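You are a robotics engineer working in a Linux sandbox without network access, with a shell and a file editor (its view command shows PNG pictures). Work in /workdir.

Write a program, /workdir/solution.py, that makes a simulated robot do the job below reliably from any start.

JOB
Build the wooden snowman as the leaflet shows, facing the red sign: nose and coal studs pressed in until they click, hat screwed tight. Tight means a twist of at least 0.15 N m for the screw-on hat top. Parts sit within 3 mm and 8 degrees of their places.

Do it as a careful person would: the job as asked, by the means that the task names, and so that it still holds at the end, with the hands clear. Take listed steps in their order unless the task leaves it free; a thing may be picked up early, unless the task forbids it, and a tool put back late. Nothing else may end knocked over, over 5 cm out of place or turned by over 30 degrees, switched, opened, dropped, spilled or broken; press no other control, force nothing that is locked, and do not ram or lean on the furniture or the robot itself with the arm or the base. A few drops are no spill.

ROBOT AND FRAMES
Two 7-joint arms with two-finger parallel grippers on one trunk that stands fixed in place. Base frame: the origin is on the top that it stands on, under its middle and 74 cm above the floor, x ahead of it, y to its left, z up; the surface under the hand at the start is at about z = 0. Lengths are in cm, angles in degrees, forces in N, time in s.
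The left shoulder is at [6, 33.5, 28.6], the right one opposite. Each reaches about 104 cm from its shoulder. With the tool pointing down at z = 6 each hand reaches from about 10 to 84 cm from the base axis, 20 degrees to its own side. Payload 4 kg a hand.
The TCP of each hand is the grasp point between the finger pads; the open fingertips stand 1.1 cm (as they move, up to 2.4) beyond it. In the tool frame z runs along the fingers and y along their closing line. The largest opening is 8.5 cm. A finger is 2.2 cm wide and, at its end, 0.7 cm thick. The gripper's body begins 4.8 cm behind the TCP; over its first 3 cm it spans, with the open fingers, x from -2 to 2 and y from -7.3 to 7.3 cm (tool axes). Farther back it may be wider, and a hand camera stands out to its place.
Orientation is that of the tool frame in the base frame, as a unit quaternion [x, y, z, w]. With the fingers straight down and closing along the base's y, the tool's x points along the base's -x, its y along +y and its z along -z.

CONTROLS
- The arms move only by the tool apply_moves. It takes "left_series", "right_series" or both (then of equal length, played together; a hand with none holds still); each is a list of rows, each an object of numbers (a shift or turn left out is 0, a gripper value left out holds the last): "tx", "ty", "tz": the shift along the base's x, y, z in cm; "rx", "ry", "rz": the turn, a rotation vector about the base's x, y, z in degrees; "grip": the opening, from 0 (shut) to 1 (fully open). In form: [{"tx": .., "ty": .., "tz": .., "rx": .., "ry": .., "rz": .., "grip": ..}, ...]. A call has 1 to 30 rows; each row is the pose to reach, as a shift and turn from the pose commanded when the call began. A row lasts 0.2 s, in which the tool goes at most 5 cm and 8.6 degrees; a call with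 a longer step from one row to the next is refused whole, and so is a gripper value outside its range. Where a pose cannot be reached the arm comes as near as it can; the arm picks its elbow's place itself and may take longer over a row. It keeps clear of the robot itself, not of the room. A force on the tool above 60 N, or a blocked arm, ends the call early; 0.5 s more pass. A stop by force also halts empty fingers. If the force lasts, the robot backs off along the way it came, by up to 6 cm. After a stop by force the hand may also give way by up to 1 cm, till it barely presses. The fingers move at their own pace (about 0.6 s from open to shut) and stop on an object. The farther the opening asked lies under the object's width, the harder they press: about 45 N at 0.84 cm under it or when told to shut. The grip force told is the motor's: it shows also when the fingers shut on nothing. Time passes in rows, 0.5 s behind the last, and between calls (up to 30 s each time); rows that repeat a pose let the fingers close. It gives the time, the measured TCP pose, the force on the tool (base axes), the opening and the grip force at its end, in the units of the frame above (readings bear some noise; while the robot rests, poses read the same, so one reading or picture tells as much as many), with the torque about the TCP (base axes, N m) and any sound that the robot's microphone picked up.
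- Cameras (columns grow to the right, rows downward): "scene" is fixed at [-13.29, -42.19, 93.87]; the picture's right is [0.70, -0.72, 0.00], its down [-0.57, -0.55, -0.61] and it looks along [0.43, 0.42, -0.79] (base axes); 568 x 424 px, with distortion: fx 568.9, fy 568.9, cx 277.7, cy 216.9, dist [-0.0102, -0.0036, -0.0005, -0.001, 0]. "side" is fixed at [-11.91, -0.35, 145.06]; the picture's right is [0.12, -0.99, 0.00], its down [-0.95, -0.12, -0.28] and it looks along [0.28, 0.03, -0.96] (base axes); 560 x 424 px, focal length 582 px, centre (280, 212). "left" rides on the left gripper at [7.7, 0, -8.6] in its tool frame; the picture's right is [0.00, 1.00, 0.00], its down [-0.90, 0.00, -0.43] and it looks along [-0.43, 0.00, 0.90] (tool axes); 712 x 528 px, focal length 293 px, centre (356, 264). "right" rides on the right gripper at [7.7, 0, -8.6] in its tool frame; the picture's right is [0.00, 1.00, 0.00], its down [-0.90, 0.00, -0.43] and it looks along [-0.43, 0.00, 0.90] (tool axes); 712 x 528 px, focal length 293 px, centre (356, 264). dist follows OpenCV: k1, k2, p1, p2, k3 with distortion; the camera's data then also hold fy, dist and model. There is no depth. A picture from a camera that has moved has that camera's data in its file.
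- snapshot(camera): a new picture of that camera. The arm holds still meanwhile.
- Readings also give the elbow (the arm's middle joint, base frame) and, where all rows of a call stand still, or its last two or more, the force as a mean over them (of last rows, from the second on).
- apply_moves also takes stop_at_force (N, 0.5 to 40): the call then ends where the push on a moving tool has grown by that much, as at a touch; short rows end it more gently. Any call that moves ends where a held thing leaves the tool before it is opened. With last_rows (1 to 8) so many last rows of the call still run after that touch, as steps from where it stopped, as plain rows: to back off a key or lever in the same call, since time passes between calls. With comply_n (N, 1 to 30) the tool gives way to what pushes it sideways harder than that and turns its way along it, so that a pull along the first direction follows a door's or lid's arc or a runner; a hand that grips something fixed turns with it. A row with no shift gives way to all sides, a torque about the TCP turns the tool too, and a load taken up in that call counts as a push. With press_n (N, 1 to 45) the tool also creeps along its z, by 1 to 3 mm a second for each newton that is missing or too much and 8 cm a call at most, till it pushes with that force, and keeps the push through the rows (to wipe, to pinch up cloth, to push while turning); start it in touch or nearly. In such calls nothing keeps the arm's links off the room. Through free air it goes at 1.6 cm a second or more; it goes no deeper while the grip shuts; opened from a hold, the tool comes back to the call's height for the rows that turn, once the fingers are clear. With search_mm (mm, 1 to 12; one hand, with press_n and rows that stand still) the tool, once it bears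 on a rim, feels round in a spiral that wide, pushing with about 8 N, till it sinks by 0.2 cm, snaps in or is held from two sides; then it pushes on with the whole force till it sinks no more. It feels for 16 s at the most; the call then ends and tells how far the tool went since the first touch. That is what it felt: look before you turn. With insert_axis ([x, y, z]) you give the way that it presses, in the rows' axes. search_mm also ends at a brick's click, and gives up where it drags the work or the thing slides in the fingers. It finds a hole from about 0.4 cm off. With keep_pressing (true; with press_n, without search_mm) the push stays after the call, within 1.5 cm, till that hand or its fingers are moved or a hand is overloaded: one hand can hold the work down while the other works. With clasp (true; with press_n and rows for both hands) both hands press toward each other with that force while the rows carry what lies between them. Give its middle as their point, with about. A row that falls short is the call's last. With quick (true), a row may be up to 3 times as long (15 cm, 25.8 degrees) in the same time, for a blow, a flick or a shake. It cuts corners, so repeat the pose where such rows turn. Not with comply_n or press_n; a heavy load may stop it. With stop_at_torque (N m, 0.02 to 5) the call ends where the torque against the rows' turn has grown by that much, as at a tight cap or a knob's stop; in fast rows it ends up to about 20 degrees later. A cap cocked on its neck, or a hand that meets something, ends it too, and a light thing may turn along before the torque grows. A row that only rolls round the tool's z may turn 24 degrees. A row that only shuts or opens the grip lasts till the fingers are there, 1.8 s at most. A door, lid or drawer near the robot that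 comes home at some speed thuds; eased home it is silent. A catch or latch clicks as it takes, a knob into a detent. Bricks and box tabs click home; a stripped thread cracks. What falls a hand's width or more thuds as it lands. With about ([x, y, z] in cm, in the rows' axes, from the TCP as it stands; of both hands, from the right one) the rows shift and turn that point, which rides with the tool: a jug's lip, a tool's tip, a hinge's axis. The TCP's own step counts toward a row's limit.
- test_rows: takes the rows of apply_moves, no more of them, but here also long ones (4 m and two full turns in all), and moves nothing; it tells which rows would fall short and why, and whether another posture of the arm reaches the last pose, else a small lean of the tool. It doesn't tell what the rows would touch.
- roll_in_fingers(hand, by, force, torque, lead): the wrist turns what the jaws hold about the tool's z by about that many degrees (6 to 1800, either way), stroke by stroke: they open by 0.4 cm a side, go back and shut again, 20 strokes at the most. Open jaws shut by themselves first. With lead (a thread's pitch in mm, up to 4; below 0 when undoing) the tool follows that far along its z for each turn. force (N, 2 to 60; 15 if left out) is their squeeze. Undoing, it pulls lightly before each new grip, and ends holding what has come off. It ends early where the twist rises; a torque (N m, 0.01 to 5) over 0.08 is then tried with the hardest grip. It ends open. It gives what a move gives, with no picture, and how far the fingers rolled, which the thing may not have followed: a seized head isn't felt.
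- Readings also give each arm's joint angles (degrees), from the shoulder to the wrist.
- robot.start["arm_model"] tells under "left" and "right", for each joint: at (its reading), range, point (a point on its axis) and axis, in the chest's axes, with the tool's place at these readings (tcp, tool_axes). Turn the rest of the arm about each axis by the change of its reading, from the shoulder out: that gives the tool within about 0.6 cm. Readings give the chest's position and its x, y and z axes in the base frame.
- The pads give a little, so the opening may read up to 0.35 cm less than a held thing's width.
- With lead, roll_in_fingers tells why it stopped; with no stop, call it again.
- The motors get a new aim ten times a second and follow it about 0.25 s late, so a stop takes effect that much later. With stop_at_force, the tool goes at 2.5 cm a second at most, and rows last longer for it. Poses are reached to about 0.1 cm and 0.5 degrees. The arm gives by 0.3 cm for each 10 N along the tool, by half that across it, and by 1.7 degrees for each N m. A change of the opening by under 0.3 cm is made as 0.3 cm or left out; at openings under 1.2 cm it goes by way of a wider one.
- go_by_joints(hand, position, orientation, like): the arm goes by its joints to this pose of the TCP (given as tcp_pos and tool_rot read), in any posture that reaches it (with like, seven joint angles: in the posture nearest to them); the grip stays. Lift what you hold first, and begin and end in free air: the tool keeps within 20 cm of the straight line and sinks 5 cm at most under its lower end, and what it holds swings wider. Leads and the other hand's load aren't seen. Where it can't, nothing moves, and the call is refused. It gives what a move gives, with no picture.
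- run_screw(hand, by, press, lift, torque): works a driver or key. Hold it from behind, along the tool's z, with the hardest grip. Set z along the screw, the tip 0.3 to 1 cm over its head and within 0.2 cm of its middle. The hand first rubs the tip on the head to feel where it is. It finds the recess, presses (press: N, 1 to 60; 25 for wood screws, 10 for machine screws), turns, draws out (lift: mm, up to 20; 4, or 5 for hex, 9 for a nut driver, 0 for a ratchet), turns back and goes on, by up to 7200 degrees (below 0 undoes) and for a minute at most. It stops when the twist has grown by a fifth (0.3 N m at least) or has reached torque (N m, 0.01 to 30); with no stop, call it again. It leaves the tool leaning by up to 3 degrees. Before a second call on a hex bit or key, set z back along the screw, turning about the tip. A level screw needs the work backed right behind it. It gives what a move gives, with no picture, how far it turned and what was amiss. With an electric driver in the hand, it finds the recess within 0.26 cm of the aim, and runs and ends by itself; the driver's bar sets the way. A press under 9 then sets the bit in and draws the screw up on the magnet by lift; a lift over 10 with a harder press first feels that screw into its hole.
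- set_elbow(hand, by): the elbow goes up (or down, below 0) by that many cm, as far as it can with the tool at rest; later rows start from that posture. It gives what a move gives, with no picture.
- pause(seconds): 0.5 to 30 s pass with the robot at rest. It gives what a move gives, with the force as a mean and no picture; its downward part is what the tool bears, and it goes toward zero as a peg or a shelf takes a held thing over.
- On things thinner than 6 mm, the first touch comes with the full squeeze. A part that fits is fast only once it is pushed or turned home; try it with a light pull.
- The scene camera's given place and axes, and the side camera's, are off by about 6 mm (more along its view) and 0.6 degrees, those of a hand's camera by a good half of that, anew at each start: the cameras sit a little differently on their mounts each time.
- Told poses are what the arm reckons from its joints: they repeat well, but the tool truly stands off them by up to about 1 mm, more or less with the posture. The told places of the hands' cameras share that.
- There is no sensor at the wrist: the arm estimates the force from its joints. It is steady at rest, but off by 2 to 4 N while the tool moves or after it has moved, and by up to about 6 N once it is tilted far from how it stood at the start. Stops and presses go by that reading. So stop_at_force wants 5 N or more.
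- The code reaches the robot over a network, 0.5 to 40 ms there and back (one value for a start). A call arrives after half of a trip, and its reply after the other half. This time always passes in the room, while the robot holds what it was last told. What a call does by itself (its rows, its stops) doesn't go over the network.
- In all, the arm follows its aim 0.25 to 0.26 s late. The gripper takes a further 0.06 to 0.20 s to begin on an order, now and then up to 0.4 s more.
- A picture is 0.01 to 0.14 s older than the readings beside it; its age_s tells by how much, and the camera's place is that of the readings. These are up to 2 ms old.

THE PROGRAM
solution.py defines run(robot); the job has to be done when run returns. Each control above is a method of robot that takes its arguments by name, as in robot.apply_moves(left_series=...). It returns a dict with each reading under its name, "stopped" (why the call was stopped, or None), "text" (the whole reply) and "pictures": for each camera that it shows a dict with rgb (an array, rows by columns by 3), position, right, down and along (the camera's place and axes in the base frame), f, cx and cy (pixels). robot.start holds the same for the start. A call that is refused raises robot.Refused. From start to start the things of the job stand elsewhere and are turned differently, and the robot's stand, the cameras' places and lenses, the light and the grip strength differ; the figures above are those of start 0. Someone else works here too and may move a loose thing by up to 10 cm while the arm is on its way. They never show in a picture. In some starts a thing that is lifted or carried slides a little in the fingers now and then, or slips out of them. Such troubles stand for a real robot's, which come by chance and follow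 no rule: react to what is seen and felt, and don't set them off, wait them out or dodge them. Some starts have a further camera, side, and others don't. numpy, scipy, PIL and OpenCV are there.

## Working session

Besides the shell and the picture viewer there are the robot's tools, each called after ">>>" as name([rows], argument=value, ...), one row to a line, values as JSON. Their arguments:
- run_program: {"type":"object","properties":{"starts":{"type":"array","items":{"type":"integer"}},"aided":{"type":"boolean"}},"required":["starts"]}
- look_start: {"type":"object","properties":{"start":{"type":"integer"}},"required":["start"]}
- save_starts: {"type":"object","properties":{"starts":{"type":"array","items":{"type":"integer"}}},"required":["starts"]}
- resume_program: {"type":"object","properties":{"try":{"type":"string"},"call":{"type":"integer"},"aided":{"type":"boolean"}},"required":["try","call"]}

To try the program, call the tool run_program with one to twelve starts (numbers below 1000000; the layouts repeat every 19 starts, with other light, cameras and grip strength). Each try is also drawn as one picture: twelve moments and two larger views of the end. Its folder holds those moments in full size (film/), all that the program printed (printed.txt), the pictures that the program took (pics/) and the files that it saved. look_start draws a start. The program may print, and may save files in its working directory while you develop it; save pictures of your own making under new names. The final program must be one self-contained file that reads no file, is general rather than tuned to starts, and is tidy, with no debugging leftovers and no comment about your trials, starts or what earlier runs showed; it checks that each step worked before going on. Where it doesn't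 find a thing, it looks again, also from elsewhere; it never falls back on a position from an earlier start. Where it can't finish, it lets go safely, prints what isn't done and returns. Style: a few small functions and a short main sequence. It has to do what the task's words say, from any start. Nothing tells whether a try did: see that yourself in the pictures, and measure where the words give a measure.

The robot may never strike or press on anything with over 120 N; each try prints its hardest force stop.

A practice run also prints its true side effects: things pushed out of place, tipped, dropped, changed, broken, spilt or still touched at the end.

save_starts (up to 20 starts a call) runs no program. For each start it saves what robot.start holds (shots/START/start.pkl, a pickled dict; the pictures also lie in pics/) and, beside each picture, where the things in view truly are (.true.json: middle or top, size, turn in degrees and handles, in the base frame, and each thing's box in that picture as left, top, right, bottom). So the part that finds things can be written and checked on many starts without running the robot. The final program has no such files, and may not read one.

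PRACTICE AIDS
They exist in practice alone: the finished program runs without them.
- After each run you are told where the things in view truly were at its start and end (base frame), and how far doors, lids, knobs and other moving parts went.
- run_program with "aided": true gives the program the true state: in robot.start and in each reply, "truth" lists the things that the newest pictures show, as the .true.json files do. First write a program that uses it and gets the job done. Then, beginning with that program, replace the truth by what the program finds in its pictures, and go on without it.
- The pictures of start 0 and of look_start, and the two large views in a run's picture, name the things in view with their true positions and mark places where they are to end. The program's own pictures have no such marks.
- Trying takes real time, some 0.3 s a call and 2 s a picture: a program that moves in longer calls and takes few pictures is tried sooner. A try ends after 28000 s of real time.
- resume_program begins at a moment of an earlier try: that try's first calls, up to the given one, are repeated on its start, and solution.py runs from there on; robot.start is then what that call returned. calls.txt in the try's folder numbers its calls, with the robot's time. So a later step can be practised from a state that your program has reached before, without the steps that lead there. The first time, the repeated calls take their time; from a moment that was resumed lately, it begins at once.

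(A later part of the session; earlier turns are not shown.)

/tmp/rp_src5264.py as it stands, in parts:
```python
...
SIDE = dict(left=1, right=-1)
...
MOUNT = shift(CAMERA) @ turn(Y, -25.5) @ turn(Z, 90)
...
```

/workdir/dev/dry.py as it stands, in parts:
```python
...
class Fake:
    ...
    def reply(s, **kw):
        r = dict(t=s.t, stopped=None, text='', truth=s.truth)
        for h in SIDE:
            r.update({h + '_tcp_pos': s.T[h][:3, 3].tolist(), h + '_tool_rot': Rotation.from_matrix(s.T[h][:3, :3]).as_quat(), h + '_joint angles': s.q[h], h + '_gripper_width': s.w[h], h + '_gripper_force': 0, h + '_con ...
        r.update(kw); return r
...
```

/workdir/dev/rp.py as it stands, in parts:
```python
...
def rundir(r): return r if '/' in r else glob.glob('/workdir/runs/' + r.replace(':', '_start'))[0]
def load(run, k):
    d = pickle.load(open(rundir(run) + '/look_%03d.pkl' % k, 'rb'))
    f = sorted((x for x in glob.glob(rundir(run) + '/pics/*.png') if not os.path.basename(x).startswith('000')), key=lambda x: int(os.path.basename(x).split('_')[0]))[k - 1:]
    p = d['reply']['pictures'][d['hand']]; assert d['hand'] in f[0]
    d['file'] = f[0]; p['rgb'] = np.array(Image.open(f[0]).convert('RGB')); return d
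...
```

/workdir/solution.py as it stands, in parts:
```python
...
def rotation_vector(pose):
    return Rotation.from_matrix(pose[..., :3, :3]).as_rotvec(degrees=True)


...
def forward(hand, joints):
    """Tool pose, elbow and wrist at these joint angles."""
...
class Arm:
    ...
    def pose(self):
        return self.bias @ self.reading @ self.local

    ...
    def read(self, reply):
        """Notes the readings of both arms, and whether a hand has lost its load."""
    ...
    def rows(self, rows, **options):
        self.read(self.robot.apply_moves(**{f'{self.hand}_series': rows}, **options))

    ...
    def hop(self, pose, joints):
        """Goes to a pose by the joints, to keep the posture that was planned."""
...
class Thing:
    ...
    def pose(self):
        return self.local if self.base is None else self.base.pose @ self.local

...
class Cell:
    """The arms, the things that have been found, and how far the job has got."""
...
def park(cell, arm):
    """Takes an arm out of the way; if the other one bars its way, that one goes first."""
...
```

View /tmp/a.png

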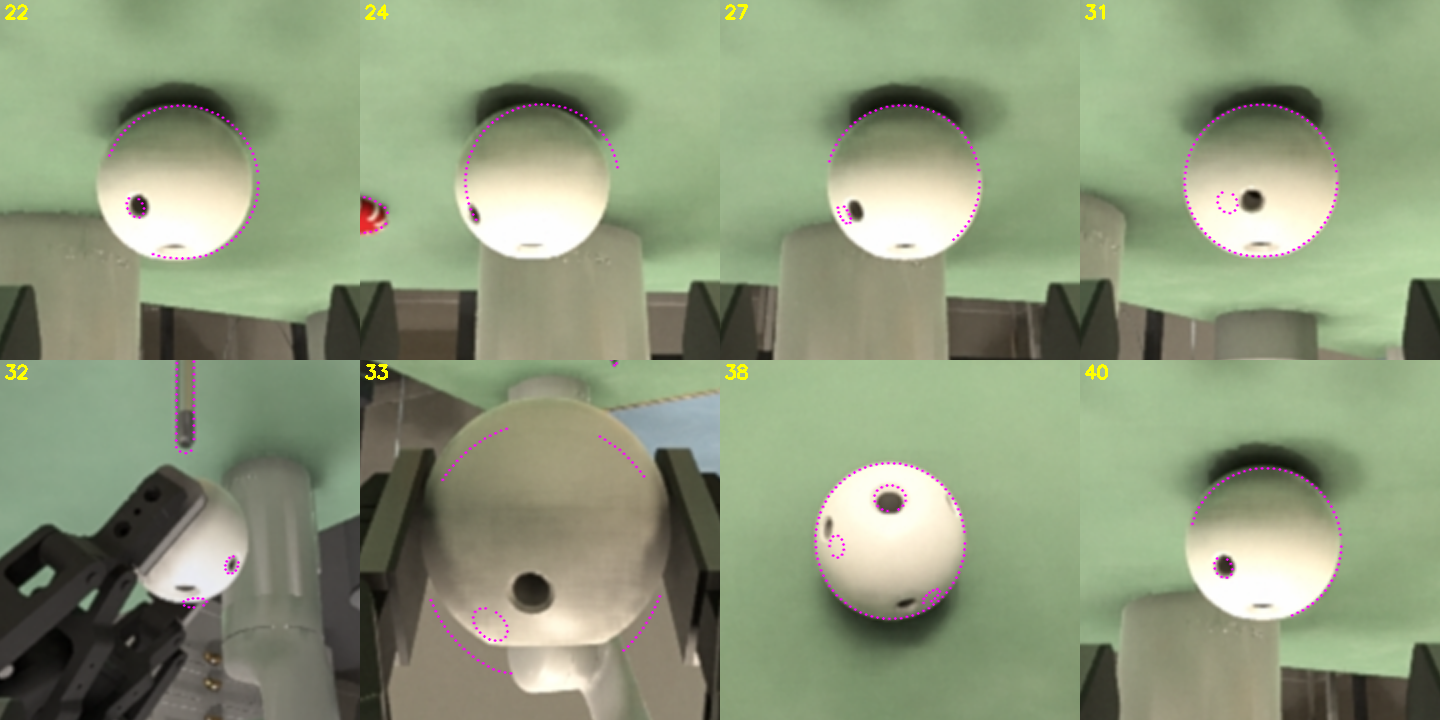

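```bash
cd /workdir; export OMP_NUM_THREADS=1; python dev/rp.py 019:13 /tmp/a.png stand 0 1 2 60 61; python - <<'E'
import glob
s=''.join(open(f).read()+'\n' for f in sorted(glob.glob('src/[a-z]_*.py')))
s+='''
def log(*a): pass
def run(robot):
    np.set_printoptions(precision=2, suppress=True, linewidth=200)
    cell = Cell(robot); arm = cell.arms[0]; park(cell, cell.arms[1])
    q = np.array([66,52,0,88,19,88,100.]); arm.hop(forward('left', q)[0], q)
    out = open('exp.txt', 'w')
    def go(d, n=1, rep=1, **k):
        p = arm.pose.copy(); d = np.array(d, float)
        arm.rows([dict(zip(('tx','ty','tz'), (d * min(i / n, 1)).tolist())) for i in range(1, n + rep + 1)], **k)
        print(d, n, rep, k, 'err', arm.pose[:3,3] - p[:3,3] - d, 'rot', rotation_vector(arm.pose @ inv(p)), 'F', np.array(arm.reply['left_contact_force']), file=out)
    for i in range(5): go([0, .03, 0])
    go([1.2, 0, 0], 2); go([0,0,0]); go([-1.2, 0, 0], 2); go([0,0,0])
    for i in range(5): go([0, 0, .03])
    go([1.2, 0, 0], 2); go([-1.2, 0, 0], 2)
    for i in range(2): go([1.2, 0, 0], 1, stop_at_force=8); go([-1.2, 0, 0], 1, stop_at_force=8)
    for i in range(2): go([1.2, 0, 0], 6, 3); go([-1.2, 0, 0], 6, 3)
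    for i in range(6): go([.2, 0, 0])
    for i in range(3): go([-.4, 0, 0])
    for d in ([0,.1,0],[0,.1,0],[0,-.1,0],[0,-.1,0],[0,0,.1],[0,0,.1],[0,0,-.1],[0,0,-.1]): go(d)
    for i in range(2): go([0, 0, -3], 2, stop_at_force=8); go([0, 0, 3], 2)
    print(arm.reply['text'], file=out)
'''
open('solution.py','w').write(s)
E
```

```text
(no output)
```

>>> run_program(starts=[9], aided=true)

```text
start 9: the program ran to its end; ended at 64 s after 48 calls; force stops 0; side effects: none; picture: runs/020_start9/film.png
truly, at the start (base frame, cm): snowman stand middle [33.0, 7.2, 9.3], turned -174.0 degrees; big snowball middle [18.5, 11.8, 2.7], turned -85.0 degrees; middle snowball middle [20.2, 25.7, 2.3], turned -126.0 degrees; snowman head middle [36.9, 24.7, 1.9], turned -54.0 degrees; knitted scarf ring middle [44.5, 33.6, 0.5], turned -110.0 degrees; top hat brim middle [16.6, 4.2, 0.6], turned -78.0 degrees; twig arm middle [44.7, -9.8, 3.5], turned 0.0 degrees; twig arm middle [44.8, -14.8, 3.5], turned 0.0 degrees; little fir tree middle [30.4, -19.2, 3.6], turned -26.0 degrees; toy broom middle [44.8, -25.8, 4.8], turned -90.0 degrees; screw-on hat top middle [16.0, -10.0, 1.2], turned 15.0 degrees; carrot nose middle [28.1, -5.5, 0.6], turned 95.0 degrees; coal stud middle [33.9, -32.3, 0.7], turned -142.0 degrees; coal stud middle [43.9, -4.3, 0.7], turned -58.0 degrees; snowman leaflet middle [61.1, 4.2, 13.3], turned -91.0 degrees; peg board middle [42.0, -17.8, 0.9], turned -90.0 degrees
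truly, at the end (base frame, cm): snowman stand middle [36.3, 12.2, 9.3], turned -173.0 degrees; big snowball middle [18.5, 11.8, 2.7], turned -85.0 degrees; middle snowball middle [20.2, 25.7, 2.3], turned -126.0 degrees; snowman head middle [36.9, 24.7, 1.9], turned -54.0 degrees; knitted scarf ring middle [44.5, 33.6, 0.5], turned -110.0 degrees; top hat brim middle [16.6, 4.2, 0.6], turned -78.0 degrees; twig arm middle [44.7, -9.8, 3.5], turned 0.0 degrees; twig arm middle [44.8, -14.8, 3.5], turned 0.0 degrees; little fir tree middle [30.4, -19.2, 3.6], turned -26.0 degrees; toy broom middle [44.8, -25.8, 4.8], turned -90.0 degrees; screw-on hat top middle [16.0, -10.0, 1.2], turned 15.0 degrees; carrot nose middle [28.1, -5.5, 0.6], turned 95.0 degrees; coal stud middle [33.9, -32.3, 0.7], turned -142.0 degrees; coal stud middle [43.9, -4.3, 0.7], turned -58.0 degrees; peg board middle [42.0, -17.8, 0.9], turned -90.0 degrees; snowman leaflet middle [61.1, 4.2, 13.3], turned -91.0 degrees
```

```bash
cd /workdir; cut -c1-400 runs/020*/exp.txt | head -70
```

```text
[0.   0.03 0.  ] 1 1 {} err [ 0.02 -0.05  0.03] rot [-0.11  0.15 -0.06] F [-1.5 -0.7 -0.1]
[0.   0.03 0.  ] 1 1 {} err [ 0.   -0.02  0.  ] rot [-0. -0.  0.] F [-1.5 -0.8  0. ]
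[0.   0.03 0.  ] 1 1 {} err [0.04 0.1  0.01] rot [-0. -0.  0.] F [-1.8 -1.1 -0.6]
[0.   0.03 0.  ] 1 1 {} err [ 0.   -0.03 -0.01] rot [-0. -0.  0.] F [-1.8 -1.1 -0.6]
[0.   0.03 0.  ] 1 1 {} err [ 0.   -0.03  0.  ] rot [-0. -0.  0.] F [-1.8 -1.1 -0.6]
[1.2 0.  0. ] 2 1 {} err [ 0.06  0.01 -0.01] rot [-0. -0.  0.] F [-1.9 -0.7 -0.6]
[0. 0. 0.] 1 1 {} err [-0.02  0.    0.02] rot [-0. -0.  0.] F [-1.8 -0.7 -0.6]
[-1.2  0.   0. ] 2 1 {} err [-0.1  -0.01  0.05] rot [-0. -0.  0.] F [-2.1 -0.2 -0.4]
[0. 0. 0.] 1 1 {} err [ 0.03  0.02 -0.01] rot [-0. -0.  0.] F [-2.1 -0.1 -0.5]
[0.   0.   0.03] 1 1 {} err [ 0.   -0.01 -0.03] rot [-0. -0.  0.] F [-2.1 -0.1 -0.4]
[0.   0.   0.03] 1 1 {} err [ 0.    0.   -0.03] rot [-0. -0.  0.] F [-2.1 -0.1 -0.4]
[0.   0.   0.03] 1 1 {} err [ 0.01 -0.01  0.08] rot [-0. -0.  0.] F [-2.3 -0.4 -0.3]
[0.   0.   0.03] 1 1 {} err [ 0.    0.01 -0.04] rot [-0. -0.  0.] F [-2.2 -0.3 -0.3]
[0.   0.   0.03] 1 1 {} err [ 0.   -0.01 -0.03] rot [-0. -0.  0.] F [-2.3 -0.3 -0.3]
[1.2 0.  0. ] 2 1 {} err [ 0.03  0.01 -0.01] rot [-0. -0.  0.] F [-2.5 -0.7  0.9]
[-1.2  0.   0. ] 2 1 {} err [-0.01 -0.01  0.07] rot [-0. -0.  0.] F [-1.4  0.1  0.7]
[1.2 0.  0. ] 1 1 {'stop_at_force': 8} err [-0.03  0.13 -0.04] rot [-0. -0.  0.] F [-2.3  0.3 -0.2]
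[-1.2  0.   0. ] 1 1 {'stop_at_force': 8} err [ 0.01 -0.09  0.02] rot [-0. -0.  0.] F [-2.2  1.2 -0.2]
[1.2 0.  0. ] 1 1 {'stop_at_force': 8} err [-0.01  0.   -0.04] rot [-0. -0.  0.] F [-2.9 -0.1  0.5]
[-1.2  0.   0. ] 1 1 {'stop_at_force': 8} err [-0.04 -0.03  0.06] rot [-0. -0.  0.] F [-2.5 -0.1  0. ]
[1.2 0.  0. ] 6 3 {} err [ 0.03 -0.01 -0.06] rot [-0. -0.  0.] F [-2.7 -0.4  0.3]
[-1.2  0.   0. ] 6 3 {} err [0.02 0.02 0.02] rot [-0. -0.  0.] F [-1.9 -1.4 -0.2]
[1.2 0.  0. ] 6 3 {} err [ 0.    0.   -0.03] rot [-0. -0.  0.] F [-2.4 -0.1 -0.6]
[-1.2  0.   0. ] 6 3 {} err [ 0.02  0.   -0.01] rot [-0. -0.  0.] F [-2.4 -1.  -0.5]
[0.2 0.  0. ] 1 1 {} err [-0.05  0.02  0.02] rot [-0. -0.  0.] F [-2.7 -1.6  0. ]
[0.2 0.  0. ] 1 1 {} err [ 0.03 -0.01 -0.02] rot [-0. -0.  0.] F [-3.  -1.7 -0.3]
[0.2 0.  0. ] 1 1 {} err [ 0.04 -0.01  0.  ] rot [-0. -0.  0.] F [-2.8 -1.1 -0.2]
[0.2 0.  0. ] 1 1 {} err [-0.05 -0.05  0.02] rot [-0. -0.  0.] F [-2.  -1.2 -0.8]
[0.2 0.  0. ] 1 1 {} err [-0.01  0.08 -0.01] rot [-0. -0.  0.] F [-2.1 -1.2 -0.7]
[0.2 0.  0. ] 1 1 {} err [ 0.02 -0.03  0.01] rot [-0. -0.  0.] F [-1.3 -0.8 -0.1]
[-0.4  0.   0. ] 1 1 {} err [-0.04  0.04  0.03] rot [-0. -0.  0.] F [-0.3 -0.3 -0.9]
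[-0.4  0.   0. ] 1 1 {} err [ 0.06 -0.04  0.01] rot [-0. -0.  0.] F [-1.2 -0.6 -1.1]
[-0.4  0.   0. ] 1 1 {} err [ 0.    0.03 -0.03] rot [-0. -0.  0.] F [-0.8 -0.7 -1.2]
[0.  0.1 0. ] 1 1 {} err [-0.02 -0.03  0.01] rot [-0. -0.  0.] F [-0.4 -0.7 -1.6]
[0.  0.1 0. ] 1 1 {} err [-0.04 -0.01  0.02] rot [-0. -0.  0.] F [-0.4 -0.5 -1. ]
[ 0.  -0.1  0. ] 1 1 {} err [ 0.05  0.01 -0.02] rot [-0. -0.  0.] F [-1.2 -0.7 -1.2]
[ 0.  -0.1  0. ] 1 1 {} err [ 0.02 -0.   -0.01] rot [-0. -0.  0.] F [-1.5 -0.8 -0.9]
[0.  0.  0.1] 1 1 {} err [ 0.02  0.04 -0.02] rot [-0. -0.  0.] F [-1.8 -0.6 -0.7]
[0.  0.  0.1] 1 1 {} err [-0.01 -0.02  0.02] rot [-0. -0.  0.] F [-1.6 -1.  -0.8]
[ 0.   0.  -0.1] 1 1 {} err [-0.01  0.   -0.  ] rot [-0. -0.  0.] F [-0.9 -1.8 -0.9]
[ 0.   0.  -0.1] 1 1 {} err [ 0.02 -0.03  0.01] rot [-0. -0.  0.] F [-1.  -1.6 -0.7]
[ 0.  0. -3.] 2 1 {'stop_at_force': 8} err [ 0.    0.04 -0.03] rot [-0. -0.  0.] F [-2.2 -1.1 -1.9]
[0. 0. 3.] 2 1 {} err [-0.01  0.02  0.09] rot [-0.1 -0.  -0. ] F [-4.1 -2.1 -0.7]
[ 0.  0. -3.] 2 1 {'stop_at_force': 8} err [-0.01 -0.02 -0.05] rot [0.1 0.  0. ] F [-2.7 -0.2 -0.7]
[0. 0. 3.] 2 1 {} err [-0.02 -0.01 -0.  ] rot [-0. -0.  0.] F [-2.4  0.  -1.2]
t: 64.0
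left_tcp_pos: [28.09, 8.38, 10.95]
left_tool_rot: [-0.039, 0.903, 0.427, 0.024]
left_contact_force: [-2.4, 0.0, -1.2]
left_torque: [-0.03, -0.37, 0.11]
left_gripper_width: 8.53
left_gripper_force: 0.1
left_joint angles: [66.8, 51.6, 1.9, 88.4, 18.1, 87.6, 101.2]
left_elbow: [19.5, 2.92, 54.7]
right_tcp_pos: [9.99, -62.03, 38.04]
right_tool_rot: [0.707, -0.707, -0.001, -0.001]
right_contact_force: [1.1, -1.2, 2.0]
right_torque: [0.34, 0.24, -0.11]
right_gripper_width: 8.53
right_gripper_force: 0.1
right_joint angles: [-75.9, -2.9, 6.1, 95.9, 0.3, 87.1, -8.0]
right_elbow: [5.0, -31.11, 70.59]
left joints allow a turn about the tool's z of: [110.0, -250.0]
chest position: [0.01, -0.0, 28.58]
chest axes: [[1.0, 0.0, 0.0], [0.0, 1.0, 0.0], [0.0, 0.0, 1.0]]
```

View /tmp/a.png

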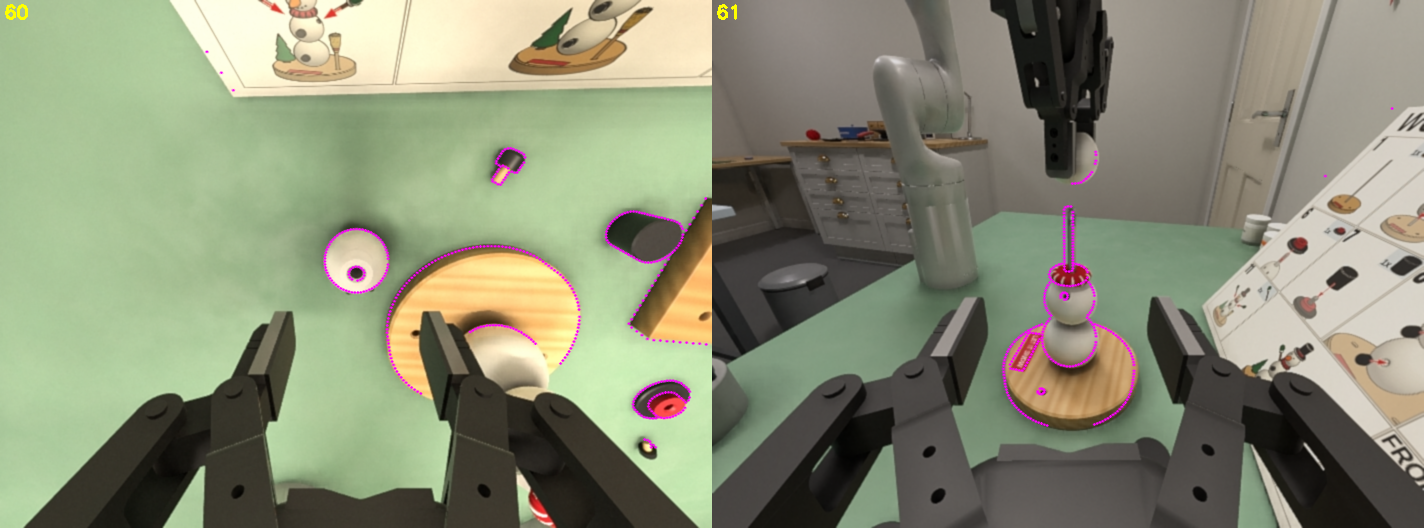

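```bash
cd /workdir; export OMP_NUM_THREADS=1; cat > dev/t6.py <<'E'
from rp import *
for run in ('019:13','019:9'):
  for k in (7,12,20,30,40,50,60,61,62,80,130):
    try: d = pickle.load(open(rundir(run) + '/look_%03d.pkl' % k, 'rb'))
    except: continue
    b=d['before']; sd=np.sqrt(np.diag(b['doubt']))
    print(k, *[f"{h[0]} {(inv(MOUNT)@b['lenses'][h]['local'])[:3,3]} {rotation_vector(inv(MOUNT)@b['lenses'][h]['local'])}" for h in SIDE], sd[18:24], d['reply']['pictures'][d['hand']]['age_s'])
E
cd dev; python t6.py; grep -B6 -A1 'look 61 ' ../runs/019_start13/log.txt | cut -c1-200
```

```text
7 l [-0.32 -0.58  0.01] [-0.22  0.2  -0.05] r [ 0.17  0.12 -0.3 ] [-0.31  0.15 -0.34] [0.08 0.08 0.08 0.11 0.1  0.07] 0.053
12 l [-0.11 -0.42  0.01] [-0.1   0.09  0.1 ] r [ 0.19  0.02 -0.39] [-0.32  0.1  -0.18] [0.07 0.08 0.07 0.11 0.1  0.06] 0.029
20 l [-0.09 -0.38  0.02] [-0.07  0.06  0.14] r [ 0.06  0.13 -0.21] [-0.12  0.28 -0.1 ] [0.04 0.04 0.03 0.06 0.05 0.04] 0.026
30 l [-0.08 -0.38  0.  ] [-0.05  0.07  0.15] r [ 0.08  0.12 -0.24] [-0.14  0.26 -0.13] [0.03 0.03 0.03 0.04 0.04 0.03] 0.049
40 l [-0.07 -0.39 -0.  ] [-0.04  0.08  0.16] r [ 0.1   0.16 -0.21] [-0.07  0.26 -0.12] [0.03 0.03 0.02 0.04 0.04 0.03] 0.027
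50 l [-0.07 -0.38 -0.  ] [-0.02  0.08  0.16] r [ 0.08  0.16 -0.2 ] [-0.07  0.27 -0.11] [0.02 0.02 0.02 0.04 0.03 0.03] 0.031
60 l [-0.07 -0.38 -0.  ] [-0.02  0.08  0.16] r [ 0.08  0.16 -0.2 ] [-0.09  0.27 -0.11] [0.02 0.02 0.02 0.03 0.03 0.02] 0.034
61 l [-0.07 -0.37 -0.01] [-0.02  0.08  0.16] r [ 0.08  0.16 -0.19] [-0.09  0.27 -0.11] [0.02 0.02 0.02 0.03 0.03 0.02] 0.044
62 l [-0.07 -0.37 -0.01] [-0.02  0.08  0.16] r [ 0.08  0.16 -0.19] [-0.08  0.27 -0.1 ] [0.02 0.02 0.02 0.03 0.03 0.02] 0.04
7 l [ 0.05 -0.23 -0.03] [ 0.07  0.09 -0.05] r [ 0.08  0.25 -0.39] [-0.27 -0.16 -0.37] [0.07 0.07 0.06 0.09 0.08 0.08] 0.024
12 l [ 0.07 -0.22 -0.04] [ 0.1   0.08 -0.04] r [ 0.05  0.31 -0.39] [-0.21 -0.16 -0.4 ] [0.05 0.05 0.04 0.06 0.06 0.05] 0.038
20 l [ 0.14 -0.18 -0.02] [ 0.15  0.   -0.05] r [ 0.04  0.35 -0.38] [-0.16 -0.14 -0.41] [0.04 0.04 0.03 0.05 0.05 0.04] 0.025
30 l [ 0.14 -0.17 -0.01] [ 0.17  0.01 -0.07] r [-0.03  0.33 -0.34] [-0.17 -0.06 -0.42] [0.02 0.03 0.02 0.04 0.03 0.03] 0.036
40 l [ 0.15 -0.18 -0.01] [ 0.16  0.02 -0.09] r [-0.05  0.33 -0.33] [-0.18 -0.04 -0.44] [0.02 0.02 0.02 0.03 0.03 0.03] 0.018
50 l [ 0.16 -0.17 -0.01] [ 0.16  0.01 -0.08] r [-0.05  0.33 -0.32] [-0.17 -0.05 -0.43] [0.02 0.02 0.02 0.03 0.03 0.02] 0.039
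60 l [ 0.15 -0.17  0.  ] [ 0.16  0.01 -0.09] r [-0.05  0.32 -0.31] [-0.18 -0.05 -0.43] [0.02 0.02 0.02 0.03 0.03 0.02] 0.019
61 l [ 0.15 -0.17  0.  ] [ 0.16  0.01 -0.09] r [-0.05  0.32 -0.31] [-0.18 -0.05 -0.43] [0.02 0.02 0.01 0.03 0.03 0.02] 0.044
62 l [ 0.15 -0.17  0.  ] [ 0.16  0.01 -0.09] r [-0.05  0.32 -0.31] [-0.18 -0.05 -0.43] [0.02 0.02 0.01 0.03 0.03 0.02] 0.022
80 l [ 0.15 -0.19  0.  ] [ 0.15  0.   -0.1 ] r [-0.06  0.32 -0.3 ] [-0.18 -0.04 -0.43] [0.02 0.02 0.01 0.03 0.02 0.02] 0.023
130 l [ 0.15 -0.18 -0.01] [ 0.13  0.   -0.08] r [-0.05  0.34 -0.32] [-0.17 -0.06 -0.42] [0.01 0.01 0.01 0.02 0.02 0.02] 0.033
[436] 800s go_by r [ 25.26 -65.07  32.81] F [-2.1  0.7  1. ] w 7.1 [-54 -12 -13 127  40  38 -23] dq 0   
[437] 802s go_by r [ 36.83 -50.08  28.48] F [-1.5  0.1  2.9] w 7.1 [-39 -16 -19 144  60  12 -31] dq 1   
[438] 804s go_by r [ 52.59 -31.45  24.15] F [-2.1  0.6  1.9] w 7.1 [-25  10 -13 134  76 -22 -24] dq 0   
[439] 807s go_by r [ 50.77 -11.47  19.41] F [-1.2 -1.1  2.3] w 7.1 [-13  36  -8 124  89 -56 -14] dq 1   
[440] 809s go_by r [37.67 -2.19 17.33] F [-0.9 -1.2  2.4] w 7.1 [  0  62  -2 113 105 -89  -6] dq 2   
[441] 810s go_by r [36.66  1.5  17.33] F [-2.7 -1.6  3.7] w 7.1 [  5  62  -2 115  99 -88  -4] dq 2   
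[442] look 61 right stand
     see stand * 9302 0.93 0.01 181 0.24/workdir/dev/t6.py:6: RuntimeWarning: invalid value encountered in sqrt
  b=d['before']; sd=np.sqrt(np.diag(b['doubt']))
```

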